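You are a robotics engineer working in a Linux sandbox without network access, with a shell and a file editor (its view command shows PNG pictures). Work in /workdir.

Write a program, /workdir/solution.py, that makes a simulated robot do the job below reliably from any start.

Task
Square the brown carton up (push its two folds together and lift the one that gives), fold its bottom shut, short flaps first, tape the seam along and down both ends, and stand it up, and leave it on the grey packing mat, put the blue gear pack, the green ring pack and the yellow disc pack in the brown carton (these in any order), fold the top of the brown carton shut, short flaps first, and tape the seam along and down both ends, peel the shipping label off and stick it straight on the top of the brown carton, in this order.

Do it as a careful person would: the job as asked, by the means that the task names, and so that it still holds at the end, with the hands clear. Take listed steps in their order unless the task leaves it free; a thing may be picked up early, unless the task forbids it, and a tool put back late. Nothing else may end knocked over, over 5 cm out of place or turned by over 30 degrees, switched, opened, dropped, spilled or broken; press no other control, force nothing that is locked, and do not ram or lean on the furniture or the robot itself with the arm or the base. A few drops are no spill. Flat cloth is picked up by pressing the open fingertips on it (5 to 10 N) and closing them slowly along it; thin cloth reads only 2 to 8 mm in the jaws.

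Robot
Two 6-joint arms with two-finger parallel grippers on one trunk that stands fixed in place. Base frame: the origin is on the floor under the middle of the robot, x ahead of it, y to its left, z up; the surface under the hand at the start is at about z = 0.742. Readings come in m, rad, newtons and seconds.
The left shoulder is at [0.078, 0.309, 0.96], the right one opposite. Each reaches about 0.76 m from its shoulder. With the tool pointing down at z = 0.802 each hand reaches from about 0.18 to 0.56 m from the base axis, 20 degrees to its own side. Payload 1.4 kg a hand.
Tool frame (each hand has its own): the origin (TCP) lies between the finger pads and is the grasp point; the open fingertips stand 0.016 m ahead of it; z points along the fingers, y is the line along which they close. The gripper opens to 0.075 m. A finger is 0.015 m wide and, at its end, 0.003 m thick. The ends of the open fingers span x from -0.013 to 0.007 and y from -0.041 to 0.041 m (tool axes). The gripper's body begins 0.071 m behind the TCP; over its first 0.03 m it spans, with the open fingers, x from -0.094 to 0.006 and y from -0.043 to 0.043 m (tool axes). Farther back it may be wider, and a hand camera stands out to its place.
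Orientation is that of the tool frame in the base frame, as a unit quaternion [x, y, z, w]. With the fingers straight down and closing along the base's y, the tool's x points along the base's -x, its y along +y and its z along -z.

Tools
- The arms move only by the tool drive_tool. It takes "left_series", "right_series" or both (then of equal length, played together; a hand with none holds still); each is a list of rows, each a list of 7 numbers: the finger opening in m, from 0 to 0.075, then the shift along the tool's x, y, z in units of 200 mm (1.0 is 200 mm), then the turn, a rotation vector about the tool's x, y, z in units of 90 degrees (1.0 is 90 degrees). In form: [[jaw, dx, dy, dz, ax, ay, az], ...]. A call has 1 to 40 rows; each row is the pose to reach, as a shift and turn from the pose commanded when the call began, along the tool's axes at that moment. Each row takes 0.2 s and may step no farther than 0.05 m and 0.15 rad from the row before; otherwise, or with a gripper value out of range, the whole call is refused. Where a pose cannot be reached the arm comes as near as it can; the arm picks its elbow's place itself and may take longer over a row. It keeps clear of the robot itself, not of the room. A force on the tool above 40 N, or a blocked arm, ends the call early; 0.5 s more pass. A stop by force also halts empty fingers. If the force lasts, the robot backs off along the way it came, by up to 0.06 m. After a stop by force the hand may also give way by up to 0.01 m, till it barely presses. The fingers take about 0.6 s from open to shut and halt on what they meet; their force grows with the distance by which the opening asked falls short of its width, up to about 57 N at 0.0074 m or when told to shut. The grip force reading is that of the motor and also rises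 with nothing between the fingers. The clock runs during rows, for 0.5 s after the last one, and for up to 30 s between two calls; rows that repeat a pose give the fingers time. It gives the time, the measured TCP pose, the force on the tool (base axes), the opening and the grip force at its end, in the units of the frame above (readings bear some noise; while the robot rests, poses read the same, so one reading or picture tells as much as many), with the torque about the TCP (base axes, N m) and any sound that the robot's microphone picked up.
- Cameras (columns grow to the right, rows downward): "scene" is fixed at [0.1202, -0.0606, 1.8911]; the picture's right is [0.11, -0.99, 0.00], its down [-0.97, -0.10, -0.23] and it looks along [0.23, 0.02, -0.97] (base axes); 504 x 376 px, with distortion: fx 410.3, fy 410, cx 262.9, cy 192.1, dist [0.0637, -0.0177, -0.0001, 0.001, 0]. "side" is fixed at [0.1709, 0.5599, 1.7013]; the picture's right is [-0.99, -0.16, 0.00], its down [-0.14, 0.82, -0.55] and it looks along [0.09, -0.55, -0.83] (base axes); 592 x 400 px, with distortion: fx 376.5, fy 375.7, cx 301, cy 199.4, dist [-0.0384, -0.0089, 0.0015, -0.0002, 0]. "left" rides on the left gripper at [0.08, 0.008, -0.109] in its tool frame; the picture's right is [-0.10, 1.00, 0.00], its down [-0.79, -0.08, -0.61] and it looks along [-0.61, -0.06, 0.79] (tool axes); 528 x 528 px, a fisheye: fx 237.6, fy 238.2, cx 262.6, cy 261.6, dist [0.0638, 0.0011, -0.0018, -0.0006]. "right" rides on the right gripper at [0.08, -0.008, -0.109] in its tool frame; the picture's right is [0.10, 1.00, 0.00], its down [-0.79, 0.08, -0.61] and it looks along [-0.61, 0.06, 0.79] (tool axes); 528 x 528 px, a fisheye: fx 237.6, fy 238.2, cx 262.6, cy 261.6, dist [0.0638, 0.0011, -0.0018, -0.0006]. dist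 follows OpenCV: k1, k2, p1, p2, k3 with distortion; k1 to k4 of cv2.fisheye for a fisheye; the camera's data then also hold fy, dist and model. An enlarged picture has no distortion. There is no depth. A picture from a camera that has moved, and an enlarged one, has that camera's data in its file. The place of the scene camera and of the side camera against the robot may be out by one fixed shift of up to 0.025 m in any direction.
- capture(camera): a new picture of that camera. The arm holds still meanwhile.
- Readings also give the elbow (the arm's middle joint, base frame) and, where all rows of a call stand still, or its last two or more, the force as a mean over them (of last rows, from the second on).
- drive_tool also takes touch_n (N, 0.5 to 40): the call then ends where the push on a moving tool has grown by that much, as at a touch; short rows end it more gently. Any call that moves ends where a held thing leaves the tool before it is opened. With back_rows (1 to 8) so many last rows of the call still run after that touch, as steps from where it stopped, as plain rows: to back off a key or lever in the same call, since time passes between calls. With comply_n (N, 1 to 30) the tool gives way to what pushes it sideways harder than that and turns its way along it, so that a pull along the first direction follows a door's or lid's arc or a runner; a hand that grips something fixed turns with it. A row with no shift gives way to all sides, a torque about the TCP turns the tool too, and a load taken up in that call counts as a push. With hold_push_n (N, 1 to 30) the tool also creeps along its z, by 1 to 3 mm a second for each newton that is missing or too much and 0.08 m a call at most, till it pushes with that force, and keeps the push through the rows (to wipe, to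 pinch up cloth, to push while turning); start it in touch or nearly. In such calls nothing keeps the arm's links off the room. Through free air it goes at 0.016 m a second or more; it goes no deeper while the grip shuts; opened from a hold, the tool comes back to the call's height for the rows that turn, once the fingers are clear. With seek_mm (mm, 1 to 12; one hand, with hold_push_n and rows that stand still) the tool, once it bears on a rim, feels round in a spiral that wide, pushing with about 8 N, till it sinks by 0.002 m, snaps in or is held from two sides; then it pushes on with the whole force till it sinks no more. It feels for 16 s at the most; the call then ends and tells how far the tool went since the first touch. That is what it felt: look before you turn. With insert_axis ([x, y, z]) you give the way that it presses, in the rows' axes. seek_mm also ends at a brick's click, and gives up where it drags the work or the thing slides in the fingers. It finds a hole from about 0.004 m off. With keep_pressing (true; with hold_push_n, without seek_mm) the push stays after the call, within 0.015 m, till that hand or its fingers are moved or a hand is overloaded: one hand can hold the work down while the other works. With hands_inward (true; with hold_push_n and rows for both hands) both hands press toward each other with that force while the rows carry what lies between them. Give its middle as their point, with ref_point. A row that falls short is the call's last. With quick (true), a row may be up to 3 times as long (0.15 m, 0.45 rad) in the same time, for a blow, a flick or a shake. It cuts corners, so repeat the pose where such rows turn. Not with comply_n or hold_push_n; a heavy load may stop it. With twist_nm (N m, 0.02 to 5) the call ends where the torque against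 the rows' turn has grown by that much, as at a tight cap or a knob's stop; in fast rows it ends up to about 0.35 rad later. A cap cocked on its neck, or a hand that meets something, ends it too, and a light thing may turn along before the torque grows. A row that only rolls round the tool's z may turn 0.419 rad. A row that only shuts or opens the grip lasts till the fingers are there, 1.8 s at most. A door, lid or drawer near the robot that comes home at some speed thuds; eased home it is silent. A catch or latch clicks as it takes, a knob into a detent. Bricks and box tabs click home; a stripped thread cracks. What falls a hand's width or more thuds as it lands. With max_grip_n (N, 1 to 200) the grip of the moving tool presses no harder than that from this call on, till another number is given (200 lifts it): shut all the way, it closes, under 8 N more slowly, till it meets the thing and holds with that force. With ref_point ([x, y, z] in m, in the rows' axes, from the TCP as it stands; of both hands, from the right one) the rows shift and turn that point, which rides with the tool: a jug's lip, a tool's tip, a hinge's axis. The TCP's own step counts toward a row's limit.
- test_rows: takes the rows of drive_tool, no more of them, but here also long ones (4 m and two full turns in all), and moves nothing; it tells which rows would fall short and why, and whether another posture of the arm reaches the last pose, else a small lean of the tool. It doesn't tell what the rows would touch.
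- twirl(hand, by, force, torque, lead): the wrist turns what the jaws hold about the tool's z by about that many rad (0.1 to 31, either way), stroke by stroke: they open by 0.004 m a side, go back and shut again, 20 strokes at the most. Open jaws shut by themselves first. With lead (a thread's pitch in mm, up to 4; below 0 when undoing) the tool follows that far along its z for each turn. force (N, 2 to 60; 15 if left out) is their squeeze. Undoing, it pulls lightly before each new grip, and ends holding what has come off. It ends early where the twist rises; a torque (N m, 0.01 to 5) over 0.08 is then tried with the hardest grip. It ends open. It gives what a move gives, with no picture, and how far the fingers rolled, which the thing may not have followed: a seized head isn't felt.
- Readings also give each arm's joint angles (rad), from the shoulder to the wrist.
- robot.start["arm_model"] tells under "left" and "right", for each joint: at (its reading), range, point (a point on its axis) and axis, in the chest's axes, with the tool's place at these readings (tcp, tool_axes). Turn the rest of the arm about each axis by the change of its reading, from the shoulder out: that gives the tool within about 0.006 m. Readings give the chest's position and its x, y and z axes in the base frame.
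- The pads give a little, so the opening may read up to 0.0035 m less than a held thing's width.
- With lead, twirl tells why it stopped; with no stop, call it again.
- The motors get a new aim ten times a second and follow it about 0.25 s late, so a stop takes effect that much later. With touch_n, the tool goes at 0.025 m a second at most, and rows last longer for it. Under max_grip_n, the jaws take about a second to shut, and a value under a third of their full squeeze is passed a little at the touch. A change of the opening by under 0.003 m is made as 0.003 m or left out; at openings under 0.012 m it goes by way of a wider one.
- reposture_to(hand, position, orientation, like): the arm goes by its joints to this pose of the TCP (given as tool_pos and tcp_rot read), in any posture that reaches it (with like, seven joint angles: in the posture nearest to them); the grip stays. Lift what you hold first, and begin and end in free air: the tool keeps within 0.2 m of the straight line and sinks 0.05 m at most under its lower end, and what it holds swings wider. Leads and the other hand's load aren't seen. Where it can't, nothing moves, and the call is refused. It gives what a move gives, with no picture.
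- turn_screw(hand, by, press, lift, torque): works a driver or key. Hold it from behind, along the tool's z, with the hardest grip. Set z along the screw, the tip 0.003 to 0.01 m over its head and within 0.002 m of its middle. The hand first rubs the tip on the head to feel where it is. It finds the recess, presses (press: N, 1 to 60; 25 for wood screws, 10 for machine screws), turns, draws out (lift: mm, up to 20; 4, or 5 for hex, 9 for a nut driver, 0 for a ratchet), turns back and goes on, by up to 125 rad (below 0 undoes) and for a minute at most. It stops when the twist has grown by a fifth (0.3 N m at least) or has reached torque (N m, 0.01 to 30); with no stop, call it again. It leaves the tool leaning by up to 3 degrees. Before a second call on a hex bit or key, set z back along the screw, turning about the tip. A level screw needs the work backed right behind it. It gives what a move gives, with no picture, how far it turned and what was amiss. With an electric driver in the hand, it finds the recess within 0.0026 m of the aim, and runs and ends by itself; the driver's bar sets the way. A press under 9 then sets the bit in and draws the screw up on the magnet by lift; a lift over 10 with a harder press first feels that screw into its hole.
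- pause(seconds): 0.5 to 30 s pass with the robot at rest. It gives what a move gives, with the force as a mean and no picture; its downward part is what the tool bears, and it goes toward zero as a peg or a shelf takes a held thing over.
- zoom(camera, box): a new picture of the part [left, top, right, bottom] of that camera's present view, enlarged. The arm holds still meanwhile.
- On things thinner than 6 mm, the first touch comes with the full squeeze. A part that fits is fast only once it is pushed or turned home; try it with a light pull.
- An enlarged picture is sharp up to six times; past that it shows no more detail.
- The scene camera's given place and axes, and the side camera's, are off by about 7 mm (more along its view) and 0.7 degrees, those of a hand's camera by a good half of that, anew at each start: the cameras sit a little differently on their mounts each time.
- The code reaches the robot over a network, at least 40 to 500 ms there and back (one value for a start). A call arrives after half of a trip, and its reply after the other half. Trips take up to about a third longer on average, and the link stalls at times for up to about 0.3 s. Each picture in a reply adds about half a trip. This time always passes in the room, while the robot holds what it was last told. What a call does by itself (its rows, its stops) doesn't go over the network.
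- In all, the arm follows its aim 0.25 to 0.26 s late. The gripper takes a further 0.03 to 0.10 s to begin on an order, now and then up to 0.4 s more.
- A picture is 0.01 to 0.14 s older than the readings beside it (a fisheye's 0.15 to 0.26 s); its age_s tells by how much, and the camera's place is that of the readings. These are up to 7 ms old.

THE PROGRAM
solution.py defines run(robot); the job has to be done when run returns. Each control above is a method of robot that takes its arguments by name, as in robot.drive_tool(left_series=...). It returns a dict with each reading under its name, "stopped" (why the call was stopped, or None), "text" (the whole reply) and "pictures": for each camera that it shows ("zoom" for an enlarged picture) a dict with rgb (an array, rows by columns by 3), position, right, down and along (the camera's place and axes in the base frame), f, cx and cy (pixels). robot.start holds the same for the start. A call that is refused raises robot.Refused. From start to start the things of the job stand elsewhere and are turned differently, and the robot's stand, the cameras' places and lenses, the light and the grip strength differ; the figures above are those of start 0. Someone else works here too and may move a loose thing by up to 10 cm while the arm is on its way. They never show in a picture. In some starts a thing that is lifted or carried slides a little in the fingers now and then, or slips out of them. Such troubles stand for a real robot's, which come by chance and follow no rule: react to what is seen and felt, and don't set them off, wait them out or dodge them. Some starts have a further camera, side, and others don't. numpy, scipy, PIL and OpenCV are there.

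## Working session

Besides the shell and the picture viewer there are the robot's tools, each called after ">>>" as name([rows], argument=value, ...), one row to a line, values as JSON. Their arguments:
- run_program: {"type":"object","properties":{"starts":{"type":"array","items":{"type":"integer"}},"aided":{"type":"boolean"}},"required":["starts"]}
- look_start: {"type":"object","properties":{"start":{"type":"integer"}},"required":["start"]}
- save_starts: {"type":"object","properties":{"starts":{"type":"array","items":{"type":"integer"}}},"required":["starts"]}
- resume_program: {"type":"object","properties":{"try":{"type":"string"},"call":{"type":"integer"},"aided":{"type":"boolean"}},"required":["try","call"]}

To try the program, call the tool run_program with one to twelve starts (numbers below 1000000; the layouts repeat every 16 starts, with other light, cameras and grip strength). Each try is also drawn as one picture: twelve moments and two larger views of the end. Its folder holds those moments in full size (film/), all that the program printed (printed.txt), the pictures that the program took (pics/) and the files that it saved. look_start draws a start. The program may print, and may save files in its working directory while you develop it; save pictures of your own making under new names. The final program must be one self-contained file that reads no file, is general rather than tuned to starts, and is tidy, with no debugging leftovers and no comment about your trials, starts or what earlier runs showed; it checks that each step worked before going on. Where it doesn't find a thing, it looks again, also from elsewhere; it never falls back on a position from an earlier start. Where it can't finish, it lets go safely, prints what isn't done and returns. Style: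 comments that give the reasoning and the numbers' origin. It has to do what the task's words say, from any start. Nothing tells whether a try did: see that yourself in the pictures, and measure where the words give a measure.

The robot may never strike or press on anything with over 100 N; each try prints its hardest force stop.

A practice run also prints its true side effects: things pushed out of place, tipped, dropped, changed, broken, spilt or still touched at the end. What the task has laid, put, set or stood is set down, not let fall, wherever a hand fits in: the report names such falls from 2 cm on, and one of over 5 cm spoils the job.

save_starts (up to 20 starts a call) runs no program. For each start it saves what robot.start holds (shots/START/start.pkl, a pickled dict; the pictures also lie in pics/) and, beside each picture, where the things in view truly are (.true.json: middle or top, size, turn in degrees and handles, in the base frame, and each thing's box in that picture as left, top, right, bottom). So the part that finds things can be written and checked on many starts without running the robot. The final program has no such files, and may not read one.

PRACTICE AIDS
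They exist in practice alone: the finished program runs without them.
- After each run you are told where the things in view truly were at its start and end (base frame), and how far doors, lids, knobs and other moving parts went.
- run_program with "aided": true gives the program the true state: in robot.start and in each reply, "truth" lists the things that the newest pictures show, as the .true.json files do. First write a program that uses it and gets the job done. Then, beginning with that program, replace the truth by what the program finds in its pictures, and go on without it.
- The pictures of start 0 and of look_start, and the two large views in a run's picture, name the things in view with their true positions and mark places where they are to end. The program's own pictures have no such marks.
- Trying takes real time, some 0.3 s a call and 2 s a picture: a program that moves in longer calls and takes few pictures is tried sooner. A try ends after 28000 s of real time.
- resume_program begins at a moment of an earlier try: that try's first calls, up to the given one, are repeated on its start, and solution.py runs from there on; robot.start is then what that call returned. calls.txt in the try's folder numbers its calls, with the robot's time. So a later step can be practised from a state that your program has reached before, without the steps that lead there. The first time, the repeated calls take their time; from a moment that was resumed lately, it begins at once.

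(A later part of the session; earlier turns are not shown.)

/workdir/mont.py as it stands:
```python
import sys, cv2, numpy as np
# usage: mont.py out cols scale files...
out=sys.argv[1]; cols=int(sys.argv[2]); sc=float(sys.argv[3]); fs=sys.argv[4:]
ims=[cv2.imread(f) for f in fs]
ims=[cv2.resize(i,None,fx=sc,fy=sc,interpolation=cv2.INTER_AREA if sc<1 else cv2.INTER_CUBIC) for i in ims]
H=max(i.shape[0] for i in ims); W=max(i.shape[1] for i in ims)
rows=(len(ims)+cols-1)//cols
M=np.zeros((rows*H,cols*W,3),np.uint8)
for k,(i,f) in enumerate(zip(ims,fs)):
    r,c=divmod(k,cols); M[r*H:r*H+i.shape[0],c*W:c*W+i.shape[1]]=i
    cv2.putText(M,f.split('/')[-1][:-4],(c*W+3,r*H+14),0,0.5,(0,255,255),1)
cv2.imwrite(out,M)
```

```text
truly, parts that move: brown carton left bottom flap turns from 90 (shut) to 0 (open) degrees: 0 at the start, 0 to 172 on the way, 89.7 at the end; brown carton front bottom flap turns from 90 (shut) to 0 (open) degrees: 0 at the start, -5.2 to 90.1 on the way, 90 at the end; brown carton left wall turns from 90 (shut) to 0 (open) degrees: 2 at the start, 2 to 92.4 on the way, 87.4 at the end; brown carton back bottom flap turns from 90 (shut) to 0 (open) degrees: 0 at the start, -21.7 to 90.4 on the way, 90 at the end; brown carton left top flap turns from 90 (shut) to 0 (open) degrees: 0 at the start, 0 to 172 on the way, 91.3 at the end; brown carton back wall turns from 90 (shut) to 0 (open) degrees: 178 at the start, 45 to 178 on the way, 92.6 at the end; brown carton right bottom flap turns from 90 (shut) to 0 (open) degrees: -0 at the start, -0.1 to 172 on the way, 89.7 at the end; brown carton front top flap turns from 90 (shut) to 0 (open) degrees: 0 at the start, -18.2 to 90.4 on the way, 90.3 at the end
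Trouble with the step 'tape the top': a move was cut short (stopped in row 6 (right hand): the held thing left the tool; the commanded pose is now the measured one).
The job is done.

start 179: the program ran to its end; ended at 1507 s after 768 calls; force stops 0; side effects: none; picture: runs/117_start179/film.png
truly, at the start (base frame, m): brown carton middle [0.476, -0.088, 0.744], turned -76.0 degrees; grey packing mat top [0.485, -0.2, 0.742], turned -90.0 degrees; blue gear pack middle [0.498, 0.085, 0.754], turned -175.0 degrees; brown carton inside top [0.432, -0.099, 0.82], turned -76.0 degrees; green ring pack middle [0.328, 0.078, 0.755], turned 153.0 degrees; yellow disc pack middle [0.386, 0.29, 0.754], turned -104.0 degrees; shipping label middle [0.665, 0.059, 0.815], turned -75.0 degrees; brown carton left bottom flap middle [0.385, -0.074, 0.75], turned to 0.0 degrees (shut 90.0, open 0.0); brown carton front bottom flap middle [0.389, -0.109, 0.744], turned to 0.0 degrees (shut 90.0, open 0.0); brown carton left wall middle [0.467, -0.054, 0.75], turned to 2.0 degrees (shut 90.0, open 0.0); brown carton back bottom flap middle [0.425, -0.255, 0.753], turned to 0.0 degrees (shut 90.0, open 0.0); brown carton right bottom flap middle [0.437, -0.288, 0.746], turned to -0.0 degrees (shut 90.0, open 0.0); brown carton back wall middle [0.511, -0.234, 0.753], turned to 178.0 degrees (shut 90.0, open 0.0); brown carton left top flap middle [0.55, -0.034, 0.75], turned to 0.0 degrees (shut 90.0, open 0.0); brown carton front top flap middle [0.562, -0.067, 0.744], turned to 0.0 degrees (shut 90.0, open 0.0); brown carton right wall middle [0.519, -0.268, 0.746], turned to 2.0 degrees (shut 90.0, open 0.0)
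truly, at the end (base frame, m): brown carton middle [0.512, -0.153, 0.794], turned -87.0 degrees; grey packing mat top [0.485, -0.2, 0.742], turned -90.0 degrees; blue gear pack middle [0.425, -0.161, 0.763], turned 94.0 degrees; brown carton inside top [0.436, -0.157, 0.75], turned -87.0 degrees; green ring pack middle [0.485, -0.159, 0.764], turned 92.0 degrees; yellow disc pack middle [0.425, -0.163, 0.791], turned -85.0 degrees; shipping label middle [0.4, -0.163, 0.847], turned -179.0 degrees; brown carton right top flap middle [0.438, -0.234, 0.839], turned to 92.6 degrees (shut 90.0, open 0.0); brown carton right wall middle [0.442, -0.272, 0.794], turned to 87.4 degrees (shut 90.0, open 0.0); red tape gun middle [0.472, -0.544, 0.769], turned 9.0 degrees; brown carton back top flap middle [0.397, -0.165, 0.845], turned to 90.4 degrees (shut 90.0, open 0.0); brown carton back wall middle [0.359, -0.167, 0.794], turned to 92.6 degrees (shut 90.0, open 0.0); brown carton right bottom flap middle [0.438, -0.234, 0.747], turned to 89.7 degrees (shut 90.0, open 0.0); brown carton front top flap middle [0.474, -0.155, 0.845], turned to 90.2 degrees (shut 90.0, open 0.0); brown carton back bottom flap middle [0.397, -0.165, 0.744], turned to 90.0 degrees (shut 90.0, open 0.0)
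truly, parts that move: brown carton left bottom flap turns from 90 (shut) to 0 (open) degrees: 0 at the start, 0 to 172 on the way, 89.7 at the end; brown carton front bottom flap turns from 90 (shut) to 0 (open) degrees: 0 at the start, -4.9 to 90.4 on the way, 90 at the end; brown carton left wall turns from 90 (shut) to 0 (open) degrees: 2 at the start, 2 to 135 on the way, 87.4 at the end; brown carton back bottom flap turns from 90 (shut) to 0 (open) degrees: 0 at the start, -21.3 to 90.4 on the way, 90 at the end; brown carton right bottom flap turns from 90 (shut) to 0 (open) degrees: -0 at the start, -0 to 172 on the way, 89.7 at the end; brown carton back wall turns from 90 (shut) to 0 (open) degrees: 178 at the start, 45 to 178 on the way, 92.6 at the end; brown carton left top flap turns from 90 (shut) to 0 (open) degrees: 0 at the start, 0 to 172 on the way, 92 at the end; brown carton front top flap turns from 90 (shut) to 0 (open) degrees: 0 at the start, -15 to 90.4 on the way, 90.2 at the end
The job is done.

start 180: the program ran to its end; ended at 185 s after 86 calls; force stops 0; side effects: none; picture: runs/117_start180/film.png
truly, at the start (base frame, m): grey packing mat top [0.585, -0.25, 0.742], turned -90.0 degrees; blue gear pack middle [0.452, 0.23, 0.754], turned -51.0 degrees; brown carton inside top [0.528, -0.231, 0.82], turned -126.0 degrees; green ring pack middle [0.476, 0.001, 0.756], turned 156.0 degrees; yellow disc pack middle [0.484, 0.089, 0.754], turned 75.0 degrees; shipping label middle [0.686, 0.073, 0.815], turned -78.0 degrees; brown carton back bottom flap middle [0.405, -0.327, 0.753], turned to 0.0 degrees (shut 90.0, open 0.0); brown carton right bottom flap middle [0.387, -0.358, 0.746], turned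 to -0.0 degrees (shut 90.0, open 0.0); brown carton front bottom flap middle [0.492, -0.205, 0.744], turned to 0.0 degrees (shut 90.0, open 0.0); brown carton left bottom flap middle [0.516, -0.179, 0.75], turned to 0.0 degrees (shut 90.0, open 0.0); brown carton back wall middle [0.477, -0.379, 0.753], turned to 178.0 degrees (shut 90.0, open 0.0); brown carton right wall middle [0.456, -0.408, 0.746], turned to 2.0 degrees (shut 90.0, open 0.0); brown carton left wall middle [0.585, -0.229, 0.75], turned to 2.0 degrees (shut 90.0, open 0.0); brown carton back top flap middle [0.549, -0.431, 0.753], turned to 0.0 degrees (shut 90.0, open 0.0); brown carton right top flap middle [0.525, -0.457, 0.746], turned to -0.0 degrees (shut 90.0, open 0.0); brown carton front top flap middle [0.636, -0.309, 0.744], turned to 0.0 degrees (shut 90.0, open 0.0)
truly, at the end (base frame, m): grey packing mat top [0.585, -0.25, 0.742], turned -90.0 degrees; blue gear pack middle [0.452, 0.23, 0.754], turned -51.0 degrees; brown carton inside top [0.528, -0.231, 0.82], turned -126.0 degrees; green ring pack middle [0.476, 0.001, 0.756], turned 156.0 degrees; yellow disc pack middle [0.484, 0.089, 0.754], turned 75.0 degrees; shipping label middle [0.686, 0.073, 0.815], turned -78.0 degrees; brown carton right bottom flap middle [0.387, -0.358, 0.746], turned to -0.0 degrees (shut 90.0, open 0.0); brown carton back bottom flap middle [0.405, -0.327, 0.753], turned to 0.0 degrees (shut 90.0, open 0.0); brown carton right wall middle [0.456, -0.408, 0.746], turned to 2.0 degrees (shut 90.0, open 0.0); brown carton back wall middle [0.477, -0.379, 0.753], turned to 178.0 degrees (shut 90.0, open 0.0); brown carton right top flap middle [0.525, -0.457, 0.746], turned to -0.0 degrees (shut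 90.0, open 0.0); brown carton back top flap middle [0.549, -0.431, 0.753], turned to 0.0 degrees (shut 90.0, open 0.0); red tape gun middle [0.569, -0.591, 0.769], turned 10.0 degrees; brown carton front bottom flap middle [0.492, -0.205, 0.744], turned to 0.0 degrees (shut 90.0, open 0.0)
truly, parts that move: brown carton back bottom flap turns from 90 (shut) to 0 (open) degrees: 0 at the start, 0 to 0 on the way, 0 at the end; brown carton right bottom flap turns from 90 (shut) to 0 (open) degrees: -0 at the start, -0 to -0 on the way, -0 at the end; brown carton front bottom flap turns from 90 (shut) to 0 (open) degrees: 0 at the start, 0 to 0 on the way, 0 at the end; brown carton left bottom flap turns from 90 (shut) to 0 (open) degrees: 0 at the start, 0 to 0 on the way, 0 at the end; brown carton back wall turns from 90 (shut) to 0 (open) degrees: 178 at the start, 178 to 178 on the way, 178 at the end; brown carton right wall turns from 90 (shut) to 0 (open) degrees: 2 at the start, 2 to 2 on the way, 2 at the end; brown carton left wall turns from 90 (shut) to 0 (open) degrees: 2 at the start, 2 to 2 on the way, 2 at the end; brown carton back top flap turns from 90 (shut) to 0 (open) degrees: 0 at the start, 0 to 0 on the way, 0 at the end
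Trouble with the step 'find the things': the right camera doesn't show the mat well enough.
Not done: find the things; make room; slide the flat carton into reach; square the carton up; stand it on its top; fold the left bottom flap; fold the right bottom flap; fold the back bottom flap; fold the front bottom flap; tape the bottom; lay the gun aside; stand the carton up; put the green pack in; put the blue pack in; put the yellow pack in; fold the left top flap; fold the right top flap; fold the back top flap; fold the front top flap; tape the top; stick the label on; leave the carton on the mat; put the gun back

start 181: the program ran to its end; ended at 2074 s after 977 calls; force stops 1, the hardest at 40 N; side effects: none; picture: runs/117_start181/film.png
truly, at the start (base frame, m): brown carton middle [0.535, -0.275, 0.744], turned -90.0 degrees; grey packing mat top [0.535, -0.35, 0.742], turned -90.0 degrees; blue gear pack middle [0.576, -0.059, 0.754], turned 70.0 degrees; brown carton inside top [0.49, -0.275, 0.82], turned -90.0 degrees; green ring pack middle [0.374, -0.03, 0.755], turned 34.0 degrees; yellow disc pack middle [0.514, 0.106, 0.754], turned 22.0 degrees; shipping label middle [0.631, -0.04, 0.815], turned -90.0 degrees; brown carton left bottom flap middle [0.45, -0.24, 0.75], turned to 0.0 degrees (shut 90.0, open 0.0); brown carton front bottom flap middle [0.446, -0.275, 0.744], turned to 0.0 degrees (shut 90.0, open 0.0); brown carton back bottom flap middle [0.446, -0.425, 0.753], turned to 0.0 degrees (shut 90.0, open 0.0); brown carton left wall middle [0.535, -0.24, 0.75], turned to 2.0 degrees (shut 90.0, open 0.0); brown carton right bottom flap middle [0.45, -0.46, 0.746], turned to -0.0 degrees (shut 90.0, open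 0.0); brown carton back wall middle [0.535, -0.425, 0.753], turned to 178.0 degrees (shut 90.0, open 0.0); brown carton right wall middle [0.535, -0.46, 0.746], turned to 2.0 degrees (shut 90.0, open 0.0); brown carton left top flap middle [0.62, -0.24, 0.75], turned to 0.0 degrees (shut 90.0, open 0.0); brown carton front top flap middle [0.624, -0.275, 0.744], turned to 0.0 degrees (shut 90.0, open 0.0)
truly, at the end (base frame, m): brown carton middle [0.47, -0.331, 0.794], turned -68.0 degrees; grey packing mat top [0.535, -0.35, 0.742], turned -90.0 degrees; blue gear pack middle [0.396, -0.357, 0.763], turned 111.0 degrees; brown carton inside top [0.399, -0.359, 0.75], turned -68.0 degrees; green ring pack middle [0.447, -0.343, 0.764], turned 112.0 degrees; shipping label middle [0.381, -0.376, 0.847], turned -152.0 degrees; brown carton back top flap middle [0.365, -0.38, 0.845], turned to 90.3 degrees (shut 90.0, open 0.0); brown carton right top flap middle [0.426, -0.432, 0.84], turned to 92.2 degrees (shut 90.0, open 0.0); brown carton back wall middle [0.33, -0.394, 0.794], turned to 92.6 degrees (shut 90.0, open 0.0); brown carton front top flap middle [0.435, -0.345, 0.845], turned to 90.1 degrees (shut 90.0, open 0.0); brown carton left top flap middle [0.374, -0.293, 0.84], turned to 92.0 degrees (shut 90.0, open 0.0); brown carton right wall middle [0.441, -0.466, 0.794], turned to 87.4 degrees (shut 90.0, open 0.0); brown carton back bottom flap middle [0.365, -0.38, 0.744], turned to 90.0 degrees (shut 90.0, open 0.0); brown carton right bottom flap middle [0.426, -0.432, 0.747], turned to 89.7 degrees (shut 90.0, open 0.0); brown carton left wall middle [0.359, -0.259, 0.794], turned to 87.4 degrees (shut 90.0, open 0.0); red tape gun middle [0.385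, -0.658, 0.769], turned 29.0 degrees
truly, parts that move: brown carton left bottom flap turns from 90 (shut) to 0 (open) degrees: 0 at the start, 0 to 172 on the way, 89.7 at the end; brown carton front bottom flap turns from 90 (shut) to 0 (open) degrees: 0 at the start, -4.9 to 90.4 on the way, 90 at the end; brown carton back bottom flap turns from 90 (shut) to 0 (open) degrees: 0 at the start, -18 to 90.4 on the way, 90 at the end; brown carton left wall turns from 90 (shut) to 0 (open) degrees: 2 at the start, 2 to 135 on the way, 87.4 at the end; brown carton right bottom flap turns from 90 (shut) to 0 (open) degrees: -0 at the start, -1.5 to 172 on the way, 89.7 at the end; brown carton back wall turns from 90 (shut) to 0 (open) degrees: 178 at the start, 45 to 178 on the way, 92.6 at the end; brown carton right wall turns from 90 (shut) to 0 (open) degrees: 2 at the start, 2 to 135 on the way, 87.4 at the end; brown carton left top flap turns from 90 (shut) to 0 (open) degrees: 0 at the start, -0.1 to 172 on the way, 92 at the end
Trouble with the step 'slide the flat carton into reach': a move was cut short (stopped in row 4 (left hand): the force on the tool passed its limit at 40 N (the readings are from after the stop); the commanded pose is now the measured one).
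Trouble with the step 'tape the bottom': the gun is not to be seen.
Trouble with the step 'stick the label on': the carton is no longer where it was.
Not done: leave the carton on the mat; put the gun back

start 182: the program ran to its end; ended at 1497 s after 727 calls; force stops 1, the hardest at 40 N; side effects: none; picture: runs/117_start182/film.png
truly, at the start (base frame, m): grey packing mat top [0.385, -0.25, 0.742], turned -90.0 degrees; blue gear pack middle [0.365, 0.194, 0.754], turned -23.0 degrees; brown carton inside top [0.38, -0.178, 0.82], turned -172.0 degrees; green ring pack middle [0.233, 0.035, 0.755], turned -68.0 degrees; yellow disc pack middle [0.452, 0.069, 0.754], turned 3.0 degrees; shipping label middle [0.55, 0.064, 0.815], turned -101.0 degrees; brown carton back wall middle [0.237, -0.242, 0.753], turned to 178.0 degrees (shut 90.0, open 0.0); brown carton left wall middle [0.42, -0.217, 0.75], turned to 2.0 degrees (shut 90.0, open 0.0); brown carton front bottom flap middle [0.374, -0.134, 0.744], turned to 0.0 degrees (shut 90.0, open 0.0); brown carton left bottom flap middle [0.409, -0.133, 0.75], turned to 0.0 degrees (shut 90.0, open 0.0); brown carton back bottom flap middle [0.225, -0.154, 0.753], turned to 0.0 degrees (shut 90.0, open 0.0); brown carton front top flap middle [0.397, -0.31, 0.744], turned to 0.0 degrees (shut 90.0, open 0.0); brown carton left top flap middle [0.432, -0.302, 0.75], turned to 0.0 degrees (shut 90.0, open 0.0); brown carton back top flap middle [0.249, -0.33, 0.753], turned to 0.0 degrees (shut 90.0, open 0.0); brown carton right bottom flap middle [0.191, -0.163, 0.746], turned to -0.0 degrees (shut 90.0, open 0.0); red tape gun middle [0.369, -0.591, 0.769], turned 10.0 degrees
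truly, at the end (base frame, m): brown carton middle [0.51, -0.158, 0.794], turned -85.0 degrees; grey packing mat top [0.385, -0.25, 0.742], turned -90.0 degrees; brown carton inside top [0.434, -0.165, 0.75], turned -85.0 degrees; green ring pack middle [0.485, -0.163, 0.764], turned 95.0 degrees; yellow disc pack middle [0.425, -0.166, 0.791], turned -84.0 degrees; shipping label middle [0.478, -0.171, 0.847], turned -174.0 degrees; red tape gun middle [0.372, -0.591, 0.769], turned 10.0 degrees; brown carton right top flap middle [0.439, -0.242, 0.84], turned to 92.2 degrees (shut 90.0, open 0.0); brown carton right wall middle [0.444, -0.28, 0.794], turned to 87.4 degrees (shut 90.0, open 0.0); brown carton back top flap middle [0.396, -0.175, 0.845], turned to 90.1 degrees (shut 90.0, open 0.0); brown carton back wall middle [0.358, -0.178, 0.794], turned to 92.6 degrees (shut 90.0, open 0.0); brown carton front top flap middle [0.472, -0.162, 0.845], turned to 90.3 degrees (shut 90.0, open 0.0); brown carton back bottom flap middle [0.396, -0.175, 0.744], turned to 90.0 degrees (shut 90.0, open 0.0)
truly, parts that move: brown carton back wall turns from 90 (shut) to 0 (open) degrees: 178 at the start, 45 to 178 on the way, 92.6 at the end; brown carton left wall turns from 90 (shut) to 0 (open) degrees: 2 at the start, 2 to 135 on the way, 87.4 at the end; brown carton front bottom flap turns from 90 (shut) to 0 (open) degrees: 0 at the start, -4.9 to 90.4 on the way, 90 at the end; brown carton left bottom flap turns from 90 (shut) to 0 (open) degrees: 0 at the start, 0 to 172 on the way, 89.7 at the end; brown carton back bottom flap turns from 90 (shut) to 0 (open) degrees: 0 at the start, -22.3 to 90.4 on the way, 90 at the end; brown carton front top flap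 turns from 90 (shut) to 0 (open) degrees: 0 at the start, -20.4 to 90.4 on the way, 90.3 at the end; brown carton left top flap turns from 90 (shut) to 0 (open) degrees: 0 at the start, -0.1 to 172 on the way, 92.2 at the end; brown carton back top flap turns from 90 (shut) to 0 (open) degrees: 0 at the start, -0.1 to 90.4 on the way, 90.1 at the end
Trouble with the step 'put the yellow pack in': a move was cut short (stopped in row 6 (right hand): the held thing left the tool; the commanded pose is now the measured one).
Trouble with the step 'stick the label on': a move was cut short (stopped in row 1 (left hand): the force on the tool passed its limit at 40 N (the readings are from after the stop); the commanded pose is now the measured one).
The job is done.

start 183: the program ran to its end; ended at 1647 s after 778 calls; force stops 0; side effects: none; picture: runs/117_start183/film.png
truly, at the start (base frame, m): brown carton middle [0.526, -0.276, 0.744], turned -77.0 degrees; grey packing mat top [0.585, -0.3, 0.742], turned -90.0 degrees; blue gear pack middle [0.556, 0.147, 0.754], turned 41.0 degrees; brown carton inside top [0.483, -0.286, 0.82], turned -77.0 degrees; green ring pack middle [0.411, 0.105, 0.755], turned -96.0 degrees; yellow disc pack middle [0.506, -0.044, 0.754], turned 150.0 degrees; shipping label middle [0.747, 0.015, 0.815], turned -85.0 degrees; brown carton left bottom flap middle [0.435, -0.261, 0.75], turned to 0.0 degrees (shut 90.0, open 0.0); brown carton front bottom flap middle [0.439, -0.296, 0.744], turned to 0.0 degrees (shut 90.0, open 0.0); brown carton left wall middle [0.518, -0.242, 0.75], turned to 2.0 degrees (shut 90.0, open 0.0); brown carton left top flap middle [0.601, -0.223, 0.75], turned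 to 0.0 degrees (shut 90.0, open 0.0); brown carton back bottom flap middle [0.473, -0.442, 0.753], turned to 0.0 degrees (shut 90.0, open 0.0); brown carton front top flap middle [0.613, -0.256, 0.744], turned to 0.0 degrees (shut 90.0, open 0.0); brown carton back wall middle [0.56, -0.422, 0.753], turned to 178.0 degrees (shut 90.0, open 0.0); brown carton right bottom flap middle [0.485, -0.475, 0.746], turned to -0.0 degrees (shut 90.0, open 0.0); brown carton right wall middle [0.567, -0.457, 0.746], turned to 2.0 degrees (shut 90.0, open 0.0)
truly, at the end (base frame, m): brown carton middle [0.579, -0.203, 0.794], turned -83.0 degrees; grey packing mat top [0.585, -0.3, 0.742], turned -90.0 degrees; blue gear pack middle [0.494, -0.219, 0.763], turned -84.0 degrees; brown carton inside top [0.502, -0.211, 0.75], turned -83.0 degrees; green ring pack middle [0.552, -0.211, 0.764], turned 95.0 degrees; yellow disc pack middle [0.494, -0.223, 0.791], turned -173.0 degrees; shipping label middle [0.465, -0.225, 0.847], turned -173.0 degrees; brown carton right top flap middle [0.51, -0.288, 0.839], turned to 93.8 degrees (shut 90.0, open 0.0); brown carton back top flap middle [0.465, -0.222, 0.845], turned to 90.4 degrees (shut 90.0, open 0.0); brown carton right wall middle [0.516, -0.326, 0.794], turned to 87.4 degrees (shut 90.0, open 0.0); brown carton back wall middle [0.427, -0.227, 0.794], turned to 92.6 degrees (shut 90.0, open 0.0); brown carton right bottom flap middle [0.51, -0.288, 0.747], turned to 89.7 degrees (shut 90.0, open 0.0); brown carton front top flap middle [0.541, -0.207, 0.845], turned to 90.2 degrees (shut 90.0, open 0.0); brown carton back bottom flap middle [0.465, -0.222, 0.744], turned to 90.0 degrees (shut 90.0, open 0.0); brown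 carton left top flap middle [0.496, -0.141, 0.84], turned to 91.6 degrees (shut 90.0, open 0.0)
truly, parts that move: brown carton left bottom flap turns from 90 (shut) to 0 (open) degrees: 0 at the start, 0 to 172 on the way, 89.7 at the end; brown carton front bottom flap turns from 90 (shut) to 0 (open) degrees: 0 at the start, -4.4 to 90.4 on the way, 90 at the end; brown carton left wall turns from 90 (shut) to 0 (open) degrees: 2 at the start, 2 to 93 on the way, 87.4 at the end; brown carton left top flap turns from 90 (shut) to 0 (open) degrees: 0 at the start, 0 to 172 on the way, 91.6 at the end; brown carton back bottom flap turns from 90 (shut) to 0 (open) degrees: 0 at the start, -19 to 90.4 on the way, 90 at the end; brown carton front top flap turns from 90 (shut) to 0 (open) degrees: 0 at the start, -18 to 90.4 on the way, 90.2 at the end; brown carton back wall turns from 90 (shut) to 0 (open) degrees: 178 at the start, 45 to 178 on the way, 92.6 at the end; brown carton right bottom flap turns from 90 (shut) to 0 (open) degrees: -0 at the start, -0 to 172 on the way, 89.7 at the end
The job is done.

start 184: the program ran to its end; ended at 1699 s after 803 calls; force stops 0; side effects: none; picture: runs/117_start184/film.png
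truly, at the start (base frame, m): brown carton middle [0.385, -0.125, 0.744], turned -90.0 degrees; grey packing mat top [0.385, -0.2, 0.742], turned -90.0 degrees; blue gear pack middle [0.391, 0.185, 0.754], turned 66.0 degrees; brown carton inside top [0.34, -0.125, 0.82], turned -90.0 degrees; green ring pack middle [0.282, 0.074, 0.755], turned 126.0 degrees; yellow disc pack middle [0.48, 0.23, 0.754], turned 78.0 degrees; shipping label middle [0.481, 0.11, 0.815], turned -90.0 degrees; brown carton left bottom flap middle [0.3, -0.09, 0.75], turned to 0.0 degrees (shut 90.0, open 0.0); brown carton front bottom flap middle [0.296, -0.125, 0.744], turned to 0.0 degrees (shut 90.0, open 0.0); brown carton left wall middle [0.385, -0.09, 0.75], turned to 2.0 degrees (shut 90.0, open 0.0); brown carton back bottom flap middle [0.296, -0.275, 0.753], turned to 0.0 degrees (shut 90.0, open 0.0); brown carton back wall middle [0.385, -0.275, 0.753], turned to 178.0 degrees (shut 90.0, open 0.0); brown carton left top flap middle [0.47, -0.09, 0.75], turned to 0.0 degrees (shut 90.0, open 0.0); brown carton front top flap middle [0.474, -0.125, 0.744], turned to 0.0 degrees (shut 90.0, open 0.0); brown carton back top flap middle [0.474, -0.275, 0.753], turned to 0.0 degrees (shut 90.0, open 0.0); label feeder middle [0.541, 0.11, 0.777], turned -90.0 degrees
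truly, at the end (base frame, m): brown carton middle [0.519, -0.175, 0.794], turned -86.0 degrees; grey packing mat top [0.385, -0.2, 0.742], turned -90.0 degrees; blue gear pack middle [0.437, -0.186, 0.763], turned 94.0 degrees; brown carton inside top [0.443, -0.181, 0.75], turned -86.0 degrees; green ring pack middle [0.494, -0.18, 0.764], turned -86.0 degrees; yellow disc pack middle [0.438, -0.18, 0.791], turned -176.0 degrees; shipping label middle [0.408, -0.194, 0.847], turned -174.0 degrees; red tape gun middle [0.373, -0.543, 0.769], turned 11.0 degrees; brown carton right top flap middle [0.447, -0.258, 0.839], turned to 92.5 degrees (shut 90.0, open 0.0); brown carton right wall middle [0.452, -0.296, 0.794], turned to 87.4 degrees (shut 90.0, open 0.0); brown carton back top flap middle [0.405, -0.19, 0.845], turned to 90.2 degrees (shut 90.0, open 0.0); brown carton back wall middle [0.367, -0.193, 0.794], turned to 92.6 degrees (shut 90.0, open 0.0); brown carton front top flap middle [0.481, -0.178, 0.845], turned to 90.3 degrees (shut 90.0, open 0.0); brown carton back bottom flap middle [0.405, -0.19, 0.744], turned to 90.0 degrees (shut 90.0, open 0.0)
truly, parts that move: brown carton left bottom flap turns from 90 (shut) to 0 (open) degrees: 0 at the start, 0 to 172 on the way, 89.7 at the end; brown carton front bottom flap turns from 90 (shut) to 0 (open) degrees: 0 at the start, -4.9 to 90.3 on the way, 90 at the end; brown carton left wall turns from 90 (shut) to 0 (open) degrees: 2 at the start, 2 to 135 on the way, 87.4 at the end; brown carton back bottom flap turns from 90 (shut) to 0 (open) degrees: 0 at the start, -14.1 to 90.4 on the way, 90 at the end; brown carton back wall turns from 90 (shut) to 0 (open) degrees: 178 at the start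, 45 to 178 on the way, 92.6 at the end; brown carton left top flap turns from 90 (shut) to 0 (open) degrees: 0 at the start, 0 to 172 on the way, 92.7 at the end; brown carton front top flap turns from 90 (shut) to 0 (open) degrees: 0 at the start, -14.8 to 90.4 on the way, 90.3 at the end; brown carton back top flap turns from 90 (shut) to 0 (open) degrees: 0 at the start, -0.8 to 90.3 on the way, 90.2 at the end
Trouble with the step 'square the carton up': the left hand has no room to pin the carton.
Trouble with the step 'fold the right bottom flap': the carton is no longer where it was.
The job is done.

start 185: the program ran to its end; ended at 1722 s after 772 calls; force stops 0; side effects: none; picture: runs/117_start185/film.png
truly, at the start (base frame, m): grey packing mat top [0.435, -0.25, 0.742], turned -90.0 degrees; blue gear pack middle [0.388, 0.226, 0.754], turned 88.0 degrees; brown carton inside top [0.381, -0.115, 0.82], turned -101.0 degrees; green ring pack middle [0.467, 0.17, 0.755], turned -90.0 degrees; yellow disc pack middle [0.546, 0.175, 0.754], turned 166.0 degrees; shipping label middle [0.531, 0.06, 0.815], turned -90.0 degrees; brown carton front bottom flap middle [0.337, -0.107, 0.744], turned to 0.0 degrees (shut 90.0, open 0.0); brown carton left bottom flap middle [0.348, -0.073, 0.75], turned to 0.0 degrees (shut 90.0, open 0.0); brown carton back bottom flap middle [0.309, -0.254, 0.753], turned to 0.0 degrees (shut 90.0, open 0.0); brown carton left wall middle [0.431, -0.089, 0.75], turned to 2.0 degrees (shut 90.0, open 0.0); brown carton back wall middle [0.396, -0.271, 0.753], turned to 178.0 degrees (shut 90.0, open 0.0); brown carton right bottom flap middle [0.306, -0.289, 0.746], turned to -0.0 degrees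 (shut 90.0, open 0.0); brown carton right wall middle [0.389, -0.305, 0.746], turned to 2.0 degrees (shut 90.0, open 0.0); brown carton left top flap middle [0.514, -0.105, 0.75], turned to 0.0 degrees (shut 90.0, open 0.0); brown carton front top flap middle [0.512, -0.14, 0.744], turned to 0.0 degrees (shut 90.0, open 0.0); brown carton back top flap middle [0.483, -0.288, 0.753], turned to 0.0 degrees (shut 90.0, open 0.0)
truly, at the end (base frame, m): brown carton middle [0.509, -0.151, 0.794], turned -85.0 degrees; grey packing mat top [0.435, -0.25, 0.742], turned -90.0 degrees; brown carton inside top [0.433, -0.157, 0.75], turned -85.0 degrees; green ring pack middle [0.478, -0.153, 0.764], turned -85.0 degrees; yellow disc pack middle [0.422, -0.154, 0.791], turned -175.0 degrees; shipping label middle [0.472, -0.162, 0.847], turned -176.0 degrees; red tape gun middle [0.42, -0.594, 0.769], turned 10.0 degrees; brown carton right top flap middle [0.437, -0.234, 0.839], turned to 93.1 degrees (shut 90.0, open 0.0); brown carton right wall middle [0.442, -0.272, 0.794], turned to 87.5 degrees (shut 90.0, open 0.0); brown carton back top flap middle [0.395, -0.167, 0.845], turned to 90.2 degrees (shut 90.0, open 0.0); brown carton back wall middle [0.357, -0.17, 0.794], turned to 92.5 degrees (shut 90.0, open 0.0); brown carton right bottom flap middle [0.437, -0.234, 0.747], turned to 89.7 degrees (shut 90.0, open 0.0); brown carton front top flap middle [0.471, -0.154, 0.845], turned to 90.4 degrees (shut 90.0, open 0.0); brown carton back bottom flap middle [0.395, -0.167, 0.744], turned to 90.0 degrees (shut 90.0, open 0.0)
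truly, parts that move: brown carton front bottom flap turns from 90 (shut) to 0 (open) degrees: 0 at the start, -4.5 to 90.4 on the way, 90 at the end; brown carton left bottom flap turns from 90 (shut) to 0 (open) degrees: 0 at the start, 0 to 172 on the way, 89.7 at the end; brown carton back bottom flap turns from 90 (shut) to 0 (open) degrees: 0 at the start, -13.8 to 90.4 on the way, 90 at the end; brown carton left wall turns from 90 (shut) to 0 (open) degrees: 2 at the start, 2 to 92.7 on the way, 87.5 at the end; brown carton back wall turns from 90 (shut) to 0 (open) degrees: 178 at the start, 45 to 178 on the way, 92.5 at the end; brown carton right bottom flap turns from 90 (shut) to 0 (open) degrees: -0 at the start, -0 to 172 on the way, 89.7 at the end; brown carton right wall turns from 90 (shut) to 0 (open) degrees: 2 at the start, 2 to 135 on the way, 87.5 at the end; brown carton left top flap turns from 90 (shut) to 0 (open) degrees: 0 at the start, 0 to 172 on the way, 93.8 at the end
The job is done.

start 186: the program ran to its end; ended at 1604 s after 804 calls; force stops 0; side effects: none; picture: runs/117_start186/film.png
truly, at the start (base frame, m): brown carton middle [0.504, -0.13, 0.744], turned -92.0 degrees; grey packing mat top [0.485, -0.15, 0.742], turned -90.0 degrees; blue gear pack middle [0.482, 0.146, 0.754], turned -116.0 degrees; brown carton inside top [0.46, -0.128, 0.82], turned -92.0 degrees; green ring pack middle [0.344, 0.148, 0.755], turned -24.0 degrees; yellow disc pack middle [0.433, 0.242, 0.754], turned -89.0 degrees; shipping label middle [0.655, 0.084, 0.815], turned -103.0 degrees; brown carton left bottom flap middle [0.421, -0.092, 0.75], turned to 0.0 degrees (shut 90.0, open 0.0); brown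 carton front bottom flap middle [0.416, -0.127, 0.744], turned to 0.0 degrees (shut 90.0, open 0.0); brown carton back bottom flap middle [0.409, -0.276, 0.753], turned to 0.0 degrees (shut 90.0, open 0.0); brown carton left wall middle [0.506, -0.095, 0.75], turned to 2.0 degrees (shut 90.0, open 0.0); brown carton right bottom flap middle [0.412, -0.312, 0.746], turned to -0.0 degrees (shut 90.0, open 0.0); brown carton back wall middle [0.498, -0.28, 0.753], turned to 178.0 degrees (shut 90.0, open 0.0); brown carton right wall middle [0.497, -0.315, 0.746], turned to 2.0 degrees (shut 90.0, open 0.0); brown carton left top flap middle [0.591, -0.099, 0.75], turned to 0.0 degrees (shut 90.0, open 0.0); brown carton front top flap middle [0.593, -0.134, 0.744], turned to 0.0 degrees (shut 90.0, open 0.0)
truly, at the end (base frame, m): brown carton middle [0.513, -0.157, 0.794], turned -85.0 degrees; grey packing mat top [0.485, -0.15, 0.742], turned -90.0 degrees; blue gear pack middle [0.429, -0.163, 0.763], turned 95.0 degrees; brown carton inside top [0.436, -0.165, 0.75], turned -85.0 degrees; green ring pack middle [0.486, -0.159, 0.764], turned 95.0 degrees; yellow disc pack middle [0.429, -0.165, 0.791], turned 95.0 degrees; shipping label middle [0.473, -0.171, 0.847], turned -175.0 degrees; brown carton right top flap middle [0.442, -0.241, 0.84], turned to 92.0 degrees (shut 90.0, open 0.0); red tape gun middle [0.473, -0.493, 0.769], turned 10.0 degrees; brown carton right wall middle [0.447, -0.279, 0.794], turned to 87.5 degrees (shut 90.0, open 0.0); brown carton back top flap middle [0.398, -0.174, 0.845], turned to 90.1 degrees (shut 90.0, open 0.0); brown carton back wall middle [0.36, -0.178, 0.794], turned to 92.5 degrees (shut 90.0, open 0.0);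 brown carton right bottom flap middle [0.442, -0.241, 0.747], turned to 89.7 degrees (shut 90.0, open 0.0); brown carton front top flap middle [0.475, -0.161, 0.845], turned to 90.4 degrees (shut 90.0, open 0.0); brown carton back bottom flap middle [0.398, -0.174, 0.744], turned to 90.0 degrees (shut 90.0, open 0.0)
truly, parts that move: brown carton left bottom flap turns from 90 (shut) to 0 (open) degrees: 0 at the start, 0 to 172 on the way, 89.7 at the end; brown carton front bottom flap turns from 90 (shut) to 0 (open) degrees: 0 at the start, -5.2 to 90.3 on the way, 90 at the end; brown carton back bottom flap turns from 90 (shut) to 0 (open) degrees: 0 at the start, -14.9 to 90.3 on the way, 90 at the end; brown carton left wall turns from 90 (shut) to 0 (open) degrees: 2 at the start, 2 to 92.4 on the way, 87.5 at the end; brown carton right bottom flap turns from 90 (shut) to 0 (open) degrees: -0 at the start, -0 to 171.8 on the way, 89.7 at the end; brown carton back wall turns from 90 (shut) to 0 (open) degrees: 178 at the start, 45 to 178 on the way, 92.5 at the end; brown carton right wall turns from 90 (shut) to 0 (open) degrees: 2 at the start, 2 to 135.1 on the way, 87.5 at the end; brown carton left top flap turns from 90 (shut) to 0 (open) degrees: 0 at the start, -4.5 to 172 on the way, 91.4 at the end
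The job is done.

start 187: the program ran to its end; ended at 1843 s after 889 calls; force stops 0; side effects: none; picture: runs/117_start187/film.png
truly, at the start (base frame, m): brown carton middle [0.435, -0.175, 0.744], turned -90.0 degrees; grey packing mat top [0.435, -0.25, 0.742], turned -90.0 degrees; blue gear pack middle [0.463, 0.026, 0.754], turned 147.0 degrees; brown carton inside top [0.39, -0.175, 0.82], turned -90.0 degrees; green ring pack middle [0.295, 0.127, 0.755], turned 146.0 degrees; yellow disc pack middle [0.442, 0.16, 0.754], turned -160.0 degrees; shipping label middle [0.531, 0.06, 0.815], turned -90.0 degrees; brown carton front bottom flap middle [0.346, -0.175, 0.744], turned to 0.0 degrees (shut 90.0, open 0.0); brown carton back bottom flap middle [0.346, -0.325, 0.753], turned to 0.0 degrees (shut 90.0, open 0.0); brown carton left bottom flap middle [0.35, -0.14, 0.75], turned to 0.0 degrees (shut 90.0, open 0.0); brown carton back wall middle [0.435, -0.325, 0.753], turned to 178.0 degrees (shut 90.0, open 0.0); brown carton left wall middle [0.435, -0.14, 0.75], turned to 2.0 degrees (shut 90.0, open 0.0); brown carton front top flap middle [0.524, -0.175, 0.744], turned to 0.0 degrees (shut 90.0, open 0.0); brown carton left top flap middle [0.52, -0.14, 0.75], turned to 0.0 degrees (shut 90.0, open 0.0); brown carton back top flap middle [0.524, -0.325, 0.753], turned to 0.0 degrees (shut 90.0, open 0.0); red tape gun middle [0.419, -0.591, 0.769], turned 10.0 degrees
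truly, at the end (base frame, m): brown carton middle [0.515, -0.156, 0.794], turned -85.0 degrees; grey packing mat top [0.435, -0.25, 0.742], turned -90.0 degrees; blue gear pack middle [0.434, -0.166, 0.763], turned 94.0 degrees; brown carton inside top [0.439, -0.162, 0.75], turned -85.0 degrees; green ring pack middle [0.489, -0.156, 0.764], turned -85.0 degrees; yellow disc pack middle [0.433, -0.158, 0.791], turned -85.0 degrees; shipping label middle [0.474, -0.172, 0.847], turned 179.0 degrees; red tape gun middle [0.419, -0.592, 0.769], turned 10.0 degrees; brown carton right top flap middle [0.444, -0.239, 0.84], turned to 91.7 degrees (shut 90.0, open 0.0); brown carton right wall middle [0.449, -0.277, 0.794], turned to 87.4 degrees (shut 90.0, open 0.0); brown carton back top flap middle [0.401, -0.172, 0.845], turned to 90.1 degrees (shut 90.0, open 0.0); brown carton back wall middle [0.363, -0.175, 0.794], turned to 92.6 degrees (shut 90.0, open 0.0); brown carton front top flap middle [0.477, -0.159, 0.845], turned to 90.3 degrees (shut 90.0, open 0.0); brown carton back bottom flap middle [0.401, -0.172, 0.744], turned to 90.0 degrees (shut 90.0, open 0.0)
truly, parts that move: brown carton front bottom flap turns from 90 (shut) to 0 (open) degrees: 0 at the start, -4.9 to 90.3 on the way, 90 at the end; brown carton back bottom flap turns from 90 (shut) to 0 (open) degrees: 0 at the start, -21 to 90.4 on the way, 90 at the end; brown carton left bottom flap turns from 90 (shut) to 0 (open) degrees: 0 at the start, 0 to 172 on the way, 89.7 at the end; brown carton back wall turns from 90 (shut) to 0 (open) degrees: 178 at the start, 45 to 178 on the way, 92.6 at the end; brown carton left wall turns from 90 (shut) to 0 (open) degrees: 2 at the start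, 2 to 135 on the way, 87.4 at the end; brown carton front top flap turns from 90 (shut) to 0 (open) degrees: 0 at the start, -15.8 to 90.4 on the way, 90.3 at the end; brown carton left top flap turns from 90 (shut) to 0 (open) degrees: 0 at the start, -0.2 to 172 on the way, 92.6 at the end; brown carton back top flap turns from 90 (shut) to 0 (open) degrees: 0 at the start, 0 to 90.4 on the way, 90.1 at the end
Trouble with the step 'tape the top': the gun is caught.
Trouble with the step 'tape the top': the gun is caught.
Trouble with the step 'tape the top': the gun is caught.
The job is done.
```

```bash
cd /workdir; python3 mont.py tmp/m.png 4 0.75 $(ls runs/117_start180/pics/*.png | sed -n '5,24p'); cut -c1-150 runs/117_start180/calls.txt | grep -n capture | wc -l; ls runs/117_start180/pics/*.png | wc -l; grep -n "def get_bearings" -A50 prog/p*.py | cut -d- -f3-; grep -n "def take_view" -A28 prog/p*.py | cut -d- -f3-; grep -n "def find_anywhere" -A40 prog/p*.py | cut -d- -f3-
```

```text
37
41
prog/p3_vision.py:354:def get_bearings(rig):
    """Finds the mat and calibrates both arms by it. Gives the pictures that were taken on the way."""
    # Till the things are found, all the table counts as covered a hand high.
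    rig.boxes["unseen"] = pose((0.7, 0, MAT_Z)), vec(0.6, 1.2, 0.09)
    rig.park(rig.left)
    find_mat(rig)
    # A leaflet on a stand leans back behind the mat; the arms keep out of that whole space.
    leaflet, half = pose((0.39, -0.09, 0.07), turn(Y, 36)), vec(0.11, 0.3, 0.2)
    rig.boxes["leaflet"] = rig.mat @ leaflet, half
    views, (true, read) = calibrate(rig, rig.right)
    # The first sight of the mat was some centimetres off, and the arm's base has taken that up. Readings of
    # the hand's place err by only a few millimetres, so they tell how to move everything back.
    back = pose(read * (1, 1, 0), spin(Z, -rig.right.error[11])) @ pose(-true * (1, 1, 0))
    rig.mat = back @ rig.mat
    rig.boxes["leaflet"] = rig.mat @ leaflet, half
    origin, error = pose(ARM_BASE["right"]), rig.right.error.copy()
    error[6:12] = twist_between(origin, back @ rig.right.base() @ origin)
    rig.right.set_error(error)
    for view in views:
        view.frame = back @ view.frame
    rig.park(rig.right)
    return views + calibrate(rig, rig.left)[0]


prog/p3_vision.py:233:def take_view(rig, arm):
    """A picture of this hand. Where the mat shows, it corrects the camera's pose and the arm's model."""
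    picture = rig.read(rig.robot.capture(camera=arm.name))["pictures"][arm.name]
    camera = camera_model(arm, picture)
    view = View(picture, camera(arm.error))
    view.fit = 0
    for each in rig.arms:
        view.hide(each.spheres(each.joints(each.pose)[0], each.gap)[:ARM_SPHERES])
    view.hide_box(*rig.boxes["crossbar"])
    if rig.mat is not None:
        J = slope(lambda error: twist_between(view.frame, camera(error)), arm.error)
        loaded = norm(arm.push) + arm.weight
        cov = J @ arm.error_cov @ J.T + np.diag((PICTURE_SD * (1 + loaded / 2)) ** 2)
        twist, cov_after, view.fit = fit_mat(view, rig.mat, cov)
        if view.fit > 0.25 and twist @ np.linalg.solve(cov, twist) < 50:
            learn(arm, J, cov, twist, cov_after)
            view.frame = nudged(view.frame, twist)
            inside, outside = (view.sample(view.log, view.project(carry(rig.mat, MAT_POINTS + MAT_OUTWARD * w)))
                               for w in (-0.005, 0.005))
            good = mat_to_table(inside, outside)
            if good.sum() > 25:
                arm.tints.append(np.median(view.tint(inside[good]), 0) - MAT_TINT)
    view.mount = inverse(arm.pose) @ camera(arm.error)
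    if arm.tints:
        view.white = np.median(arm.tints, 0)
    return view


def calibrate_mount(arm, views, given_mount):
prog/p4_things.py:312:def find_anywhere(thing, views, mat, good=0.55):
    """Finds a thing that rests on the table, wherever and however it is turned. Its colour tells about where
    it is; the likeliest turns are then fitted one by one, till the share `good` of its outline fits."""
    rng, fits, form = np.random.default_rng(0), [(0, thing.pose, thing.form)], thing.form
    # The carton's ends look much alike, so once it is known it isn't thought to have swapped them.
    yaw, span = (thing.yaw, math.pi) if isinstance(thing, Carton) and thing.pose is not None else (0, 2 * math.pi)
    for point in thing.spots(views, mat):
        near = nearest_views(views, point, 4)
        if not near or fits[-1][0] > good:
            continue
        thing.pose, thing.form = pose(point) @ thing.rest, form
        if isinstance(thing, Carton):
            thing.lay(*point[:2], yaw, thing.standing)
        size, start = np.ptp(thing.corners(), axis=0).max(), thing.pose
        guesses = np.tile(np.r_[np.zeros(6), form], (8, 120, 1))
        guesses[..., 5] = (np.arange(-4, 4)[:, None] + rng.random((8, 120))) * span / 8
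        guesses[..., :3] = rng.normal(0, 0.008 + 0.1 * size, (8, 120, 3)) * (1, 1, 0) - spin(
            Z, guesses[..., 5]) @ (place(thing.local[0]) * (1, 1, 0))
        scores = thing.likeness(near, size * vec(0.3, 0.3, 0), rng)(np.vstack(guesses)).reshape(8, -1)
        for sector in np.argsort(-scores.max(1)):
            thing.pose, thing.form = nudged(start, guesses[sector, scores[sector].argmax(), :6]), form
            thing.fit(near, np.r_[on_table(0.015, 12), np.full(len(form), 0.5)], (300, 120, 120))
            # What can't be reached is of no use, and most likely one of the leaflet's pictures.
            reached = not thing.mass or min(norm((place(thing.pose) - base)[:2]) for base in ARM_BASE.values()) < 0.76
            fits.append((thing.share * reached, thing.pose, thing.form))
            if fits[-1][0] > good:
                break
    thing.share, thing.pose, thing.form = max(fits, key=lambda fit: fit[0])
    return thing.share


def face_flat_right(carton, views):
    """A flat carton's outline is the same after a half turn, but the dark slots between its upper flaps lie off
    its middle, toward the left fold."""
    darkness = []
    for way in (1, -1):
        lines = np.array([[(way * (WIDTH - LENGTH) / 2 + x, side * y, 0.011) for x in np.arange(-6, 7) * 0.002]
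                          for side in (-1, 1) for y in np.arange(0.06, 0.12, 0.01)])
        points = carry(carton.foot, lines)
        dips = [(np.median(log, -1) - log.min(-1))[view.sees(points).all(-1)]
                for view in views for log in [view.sample(view.log[..., 1], view.project(points))]]
```

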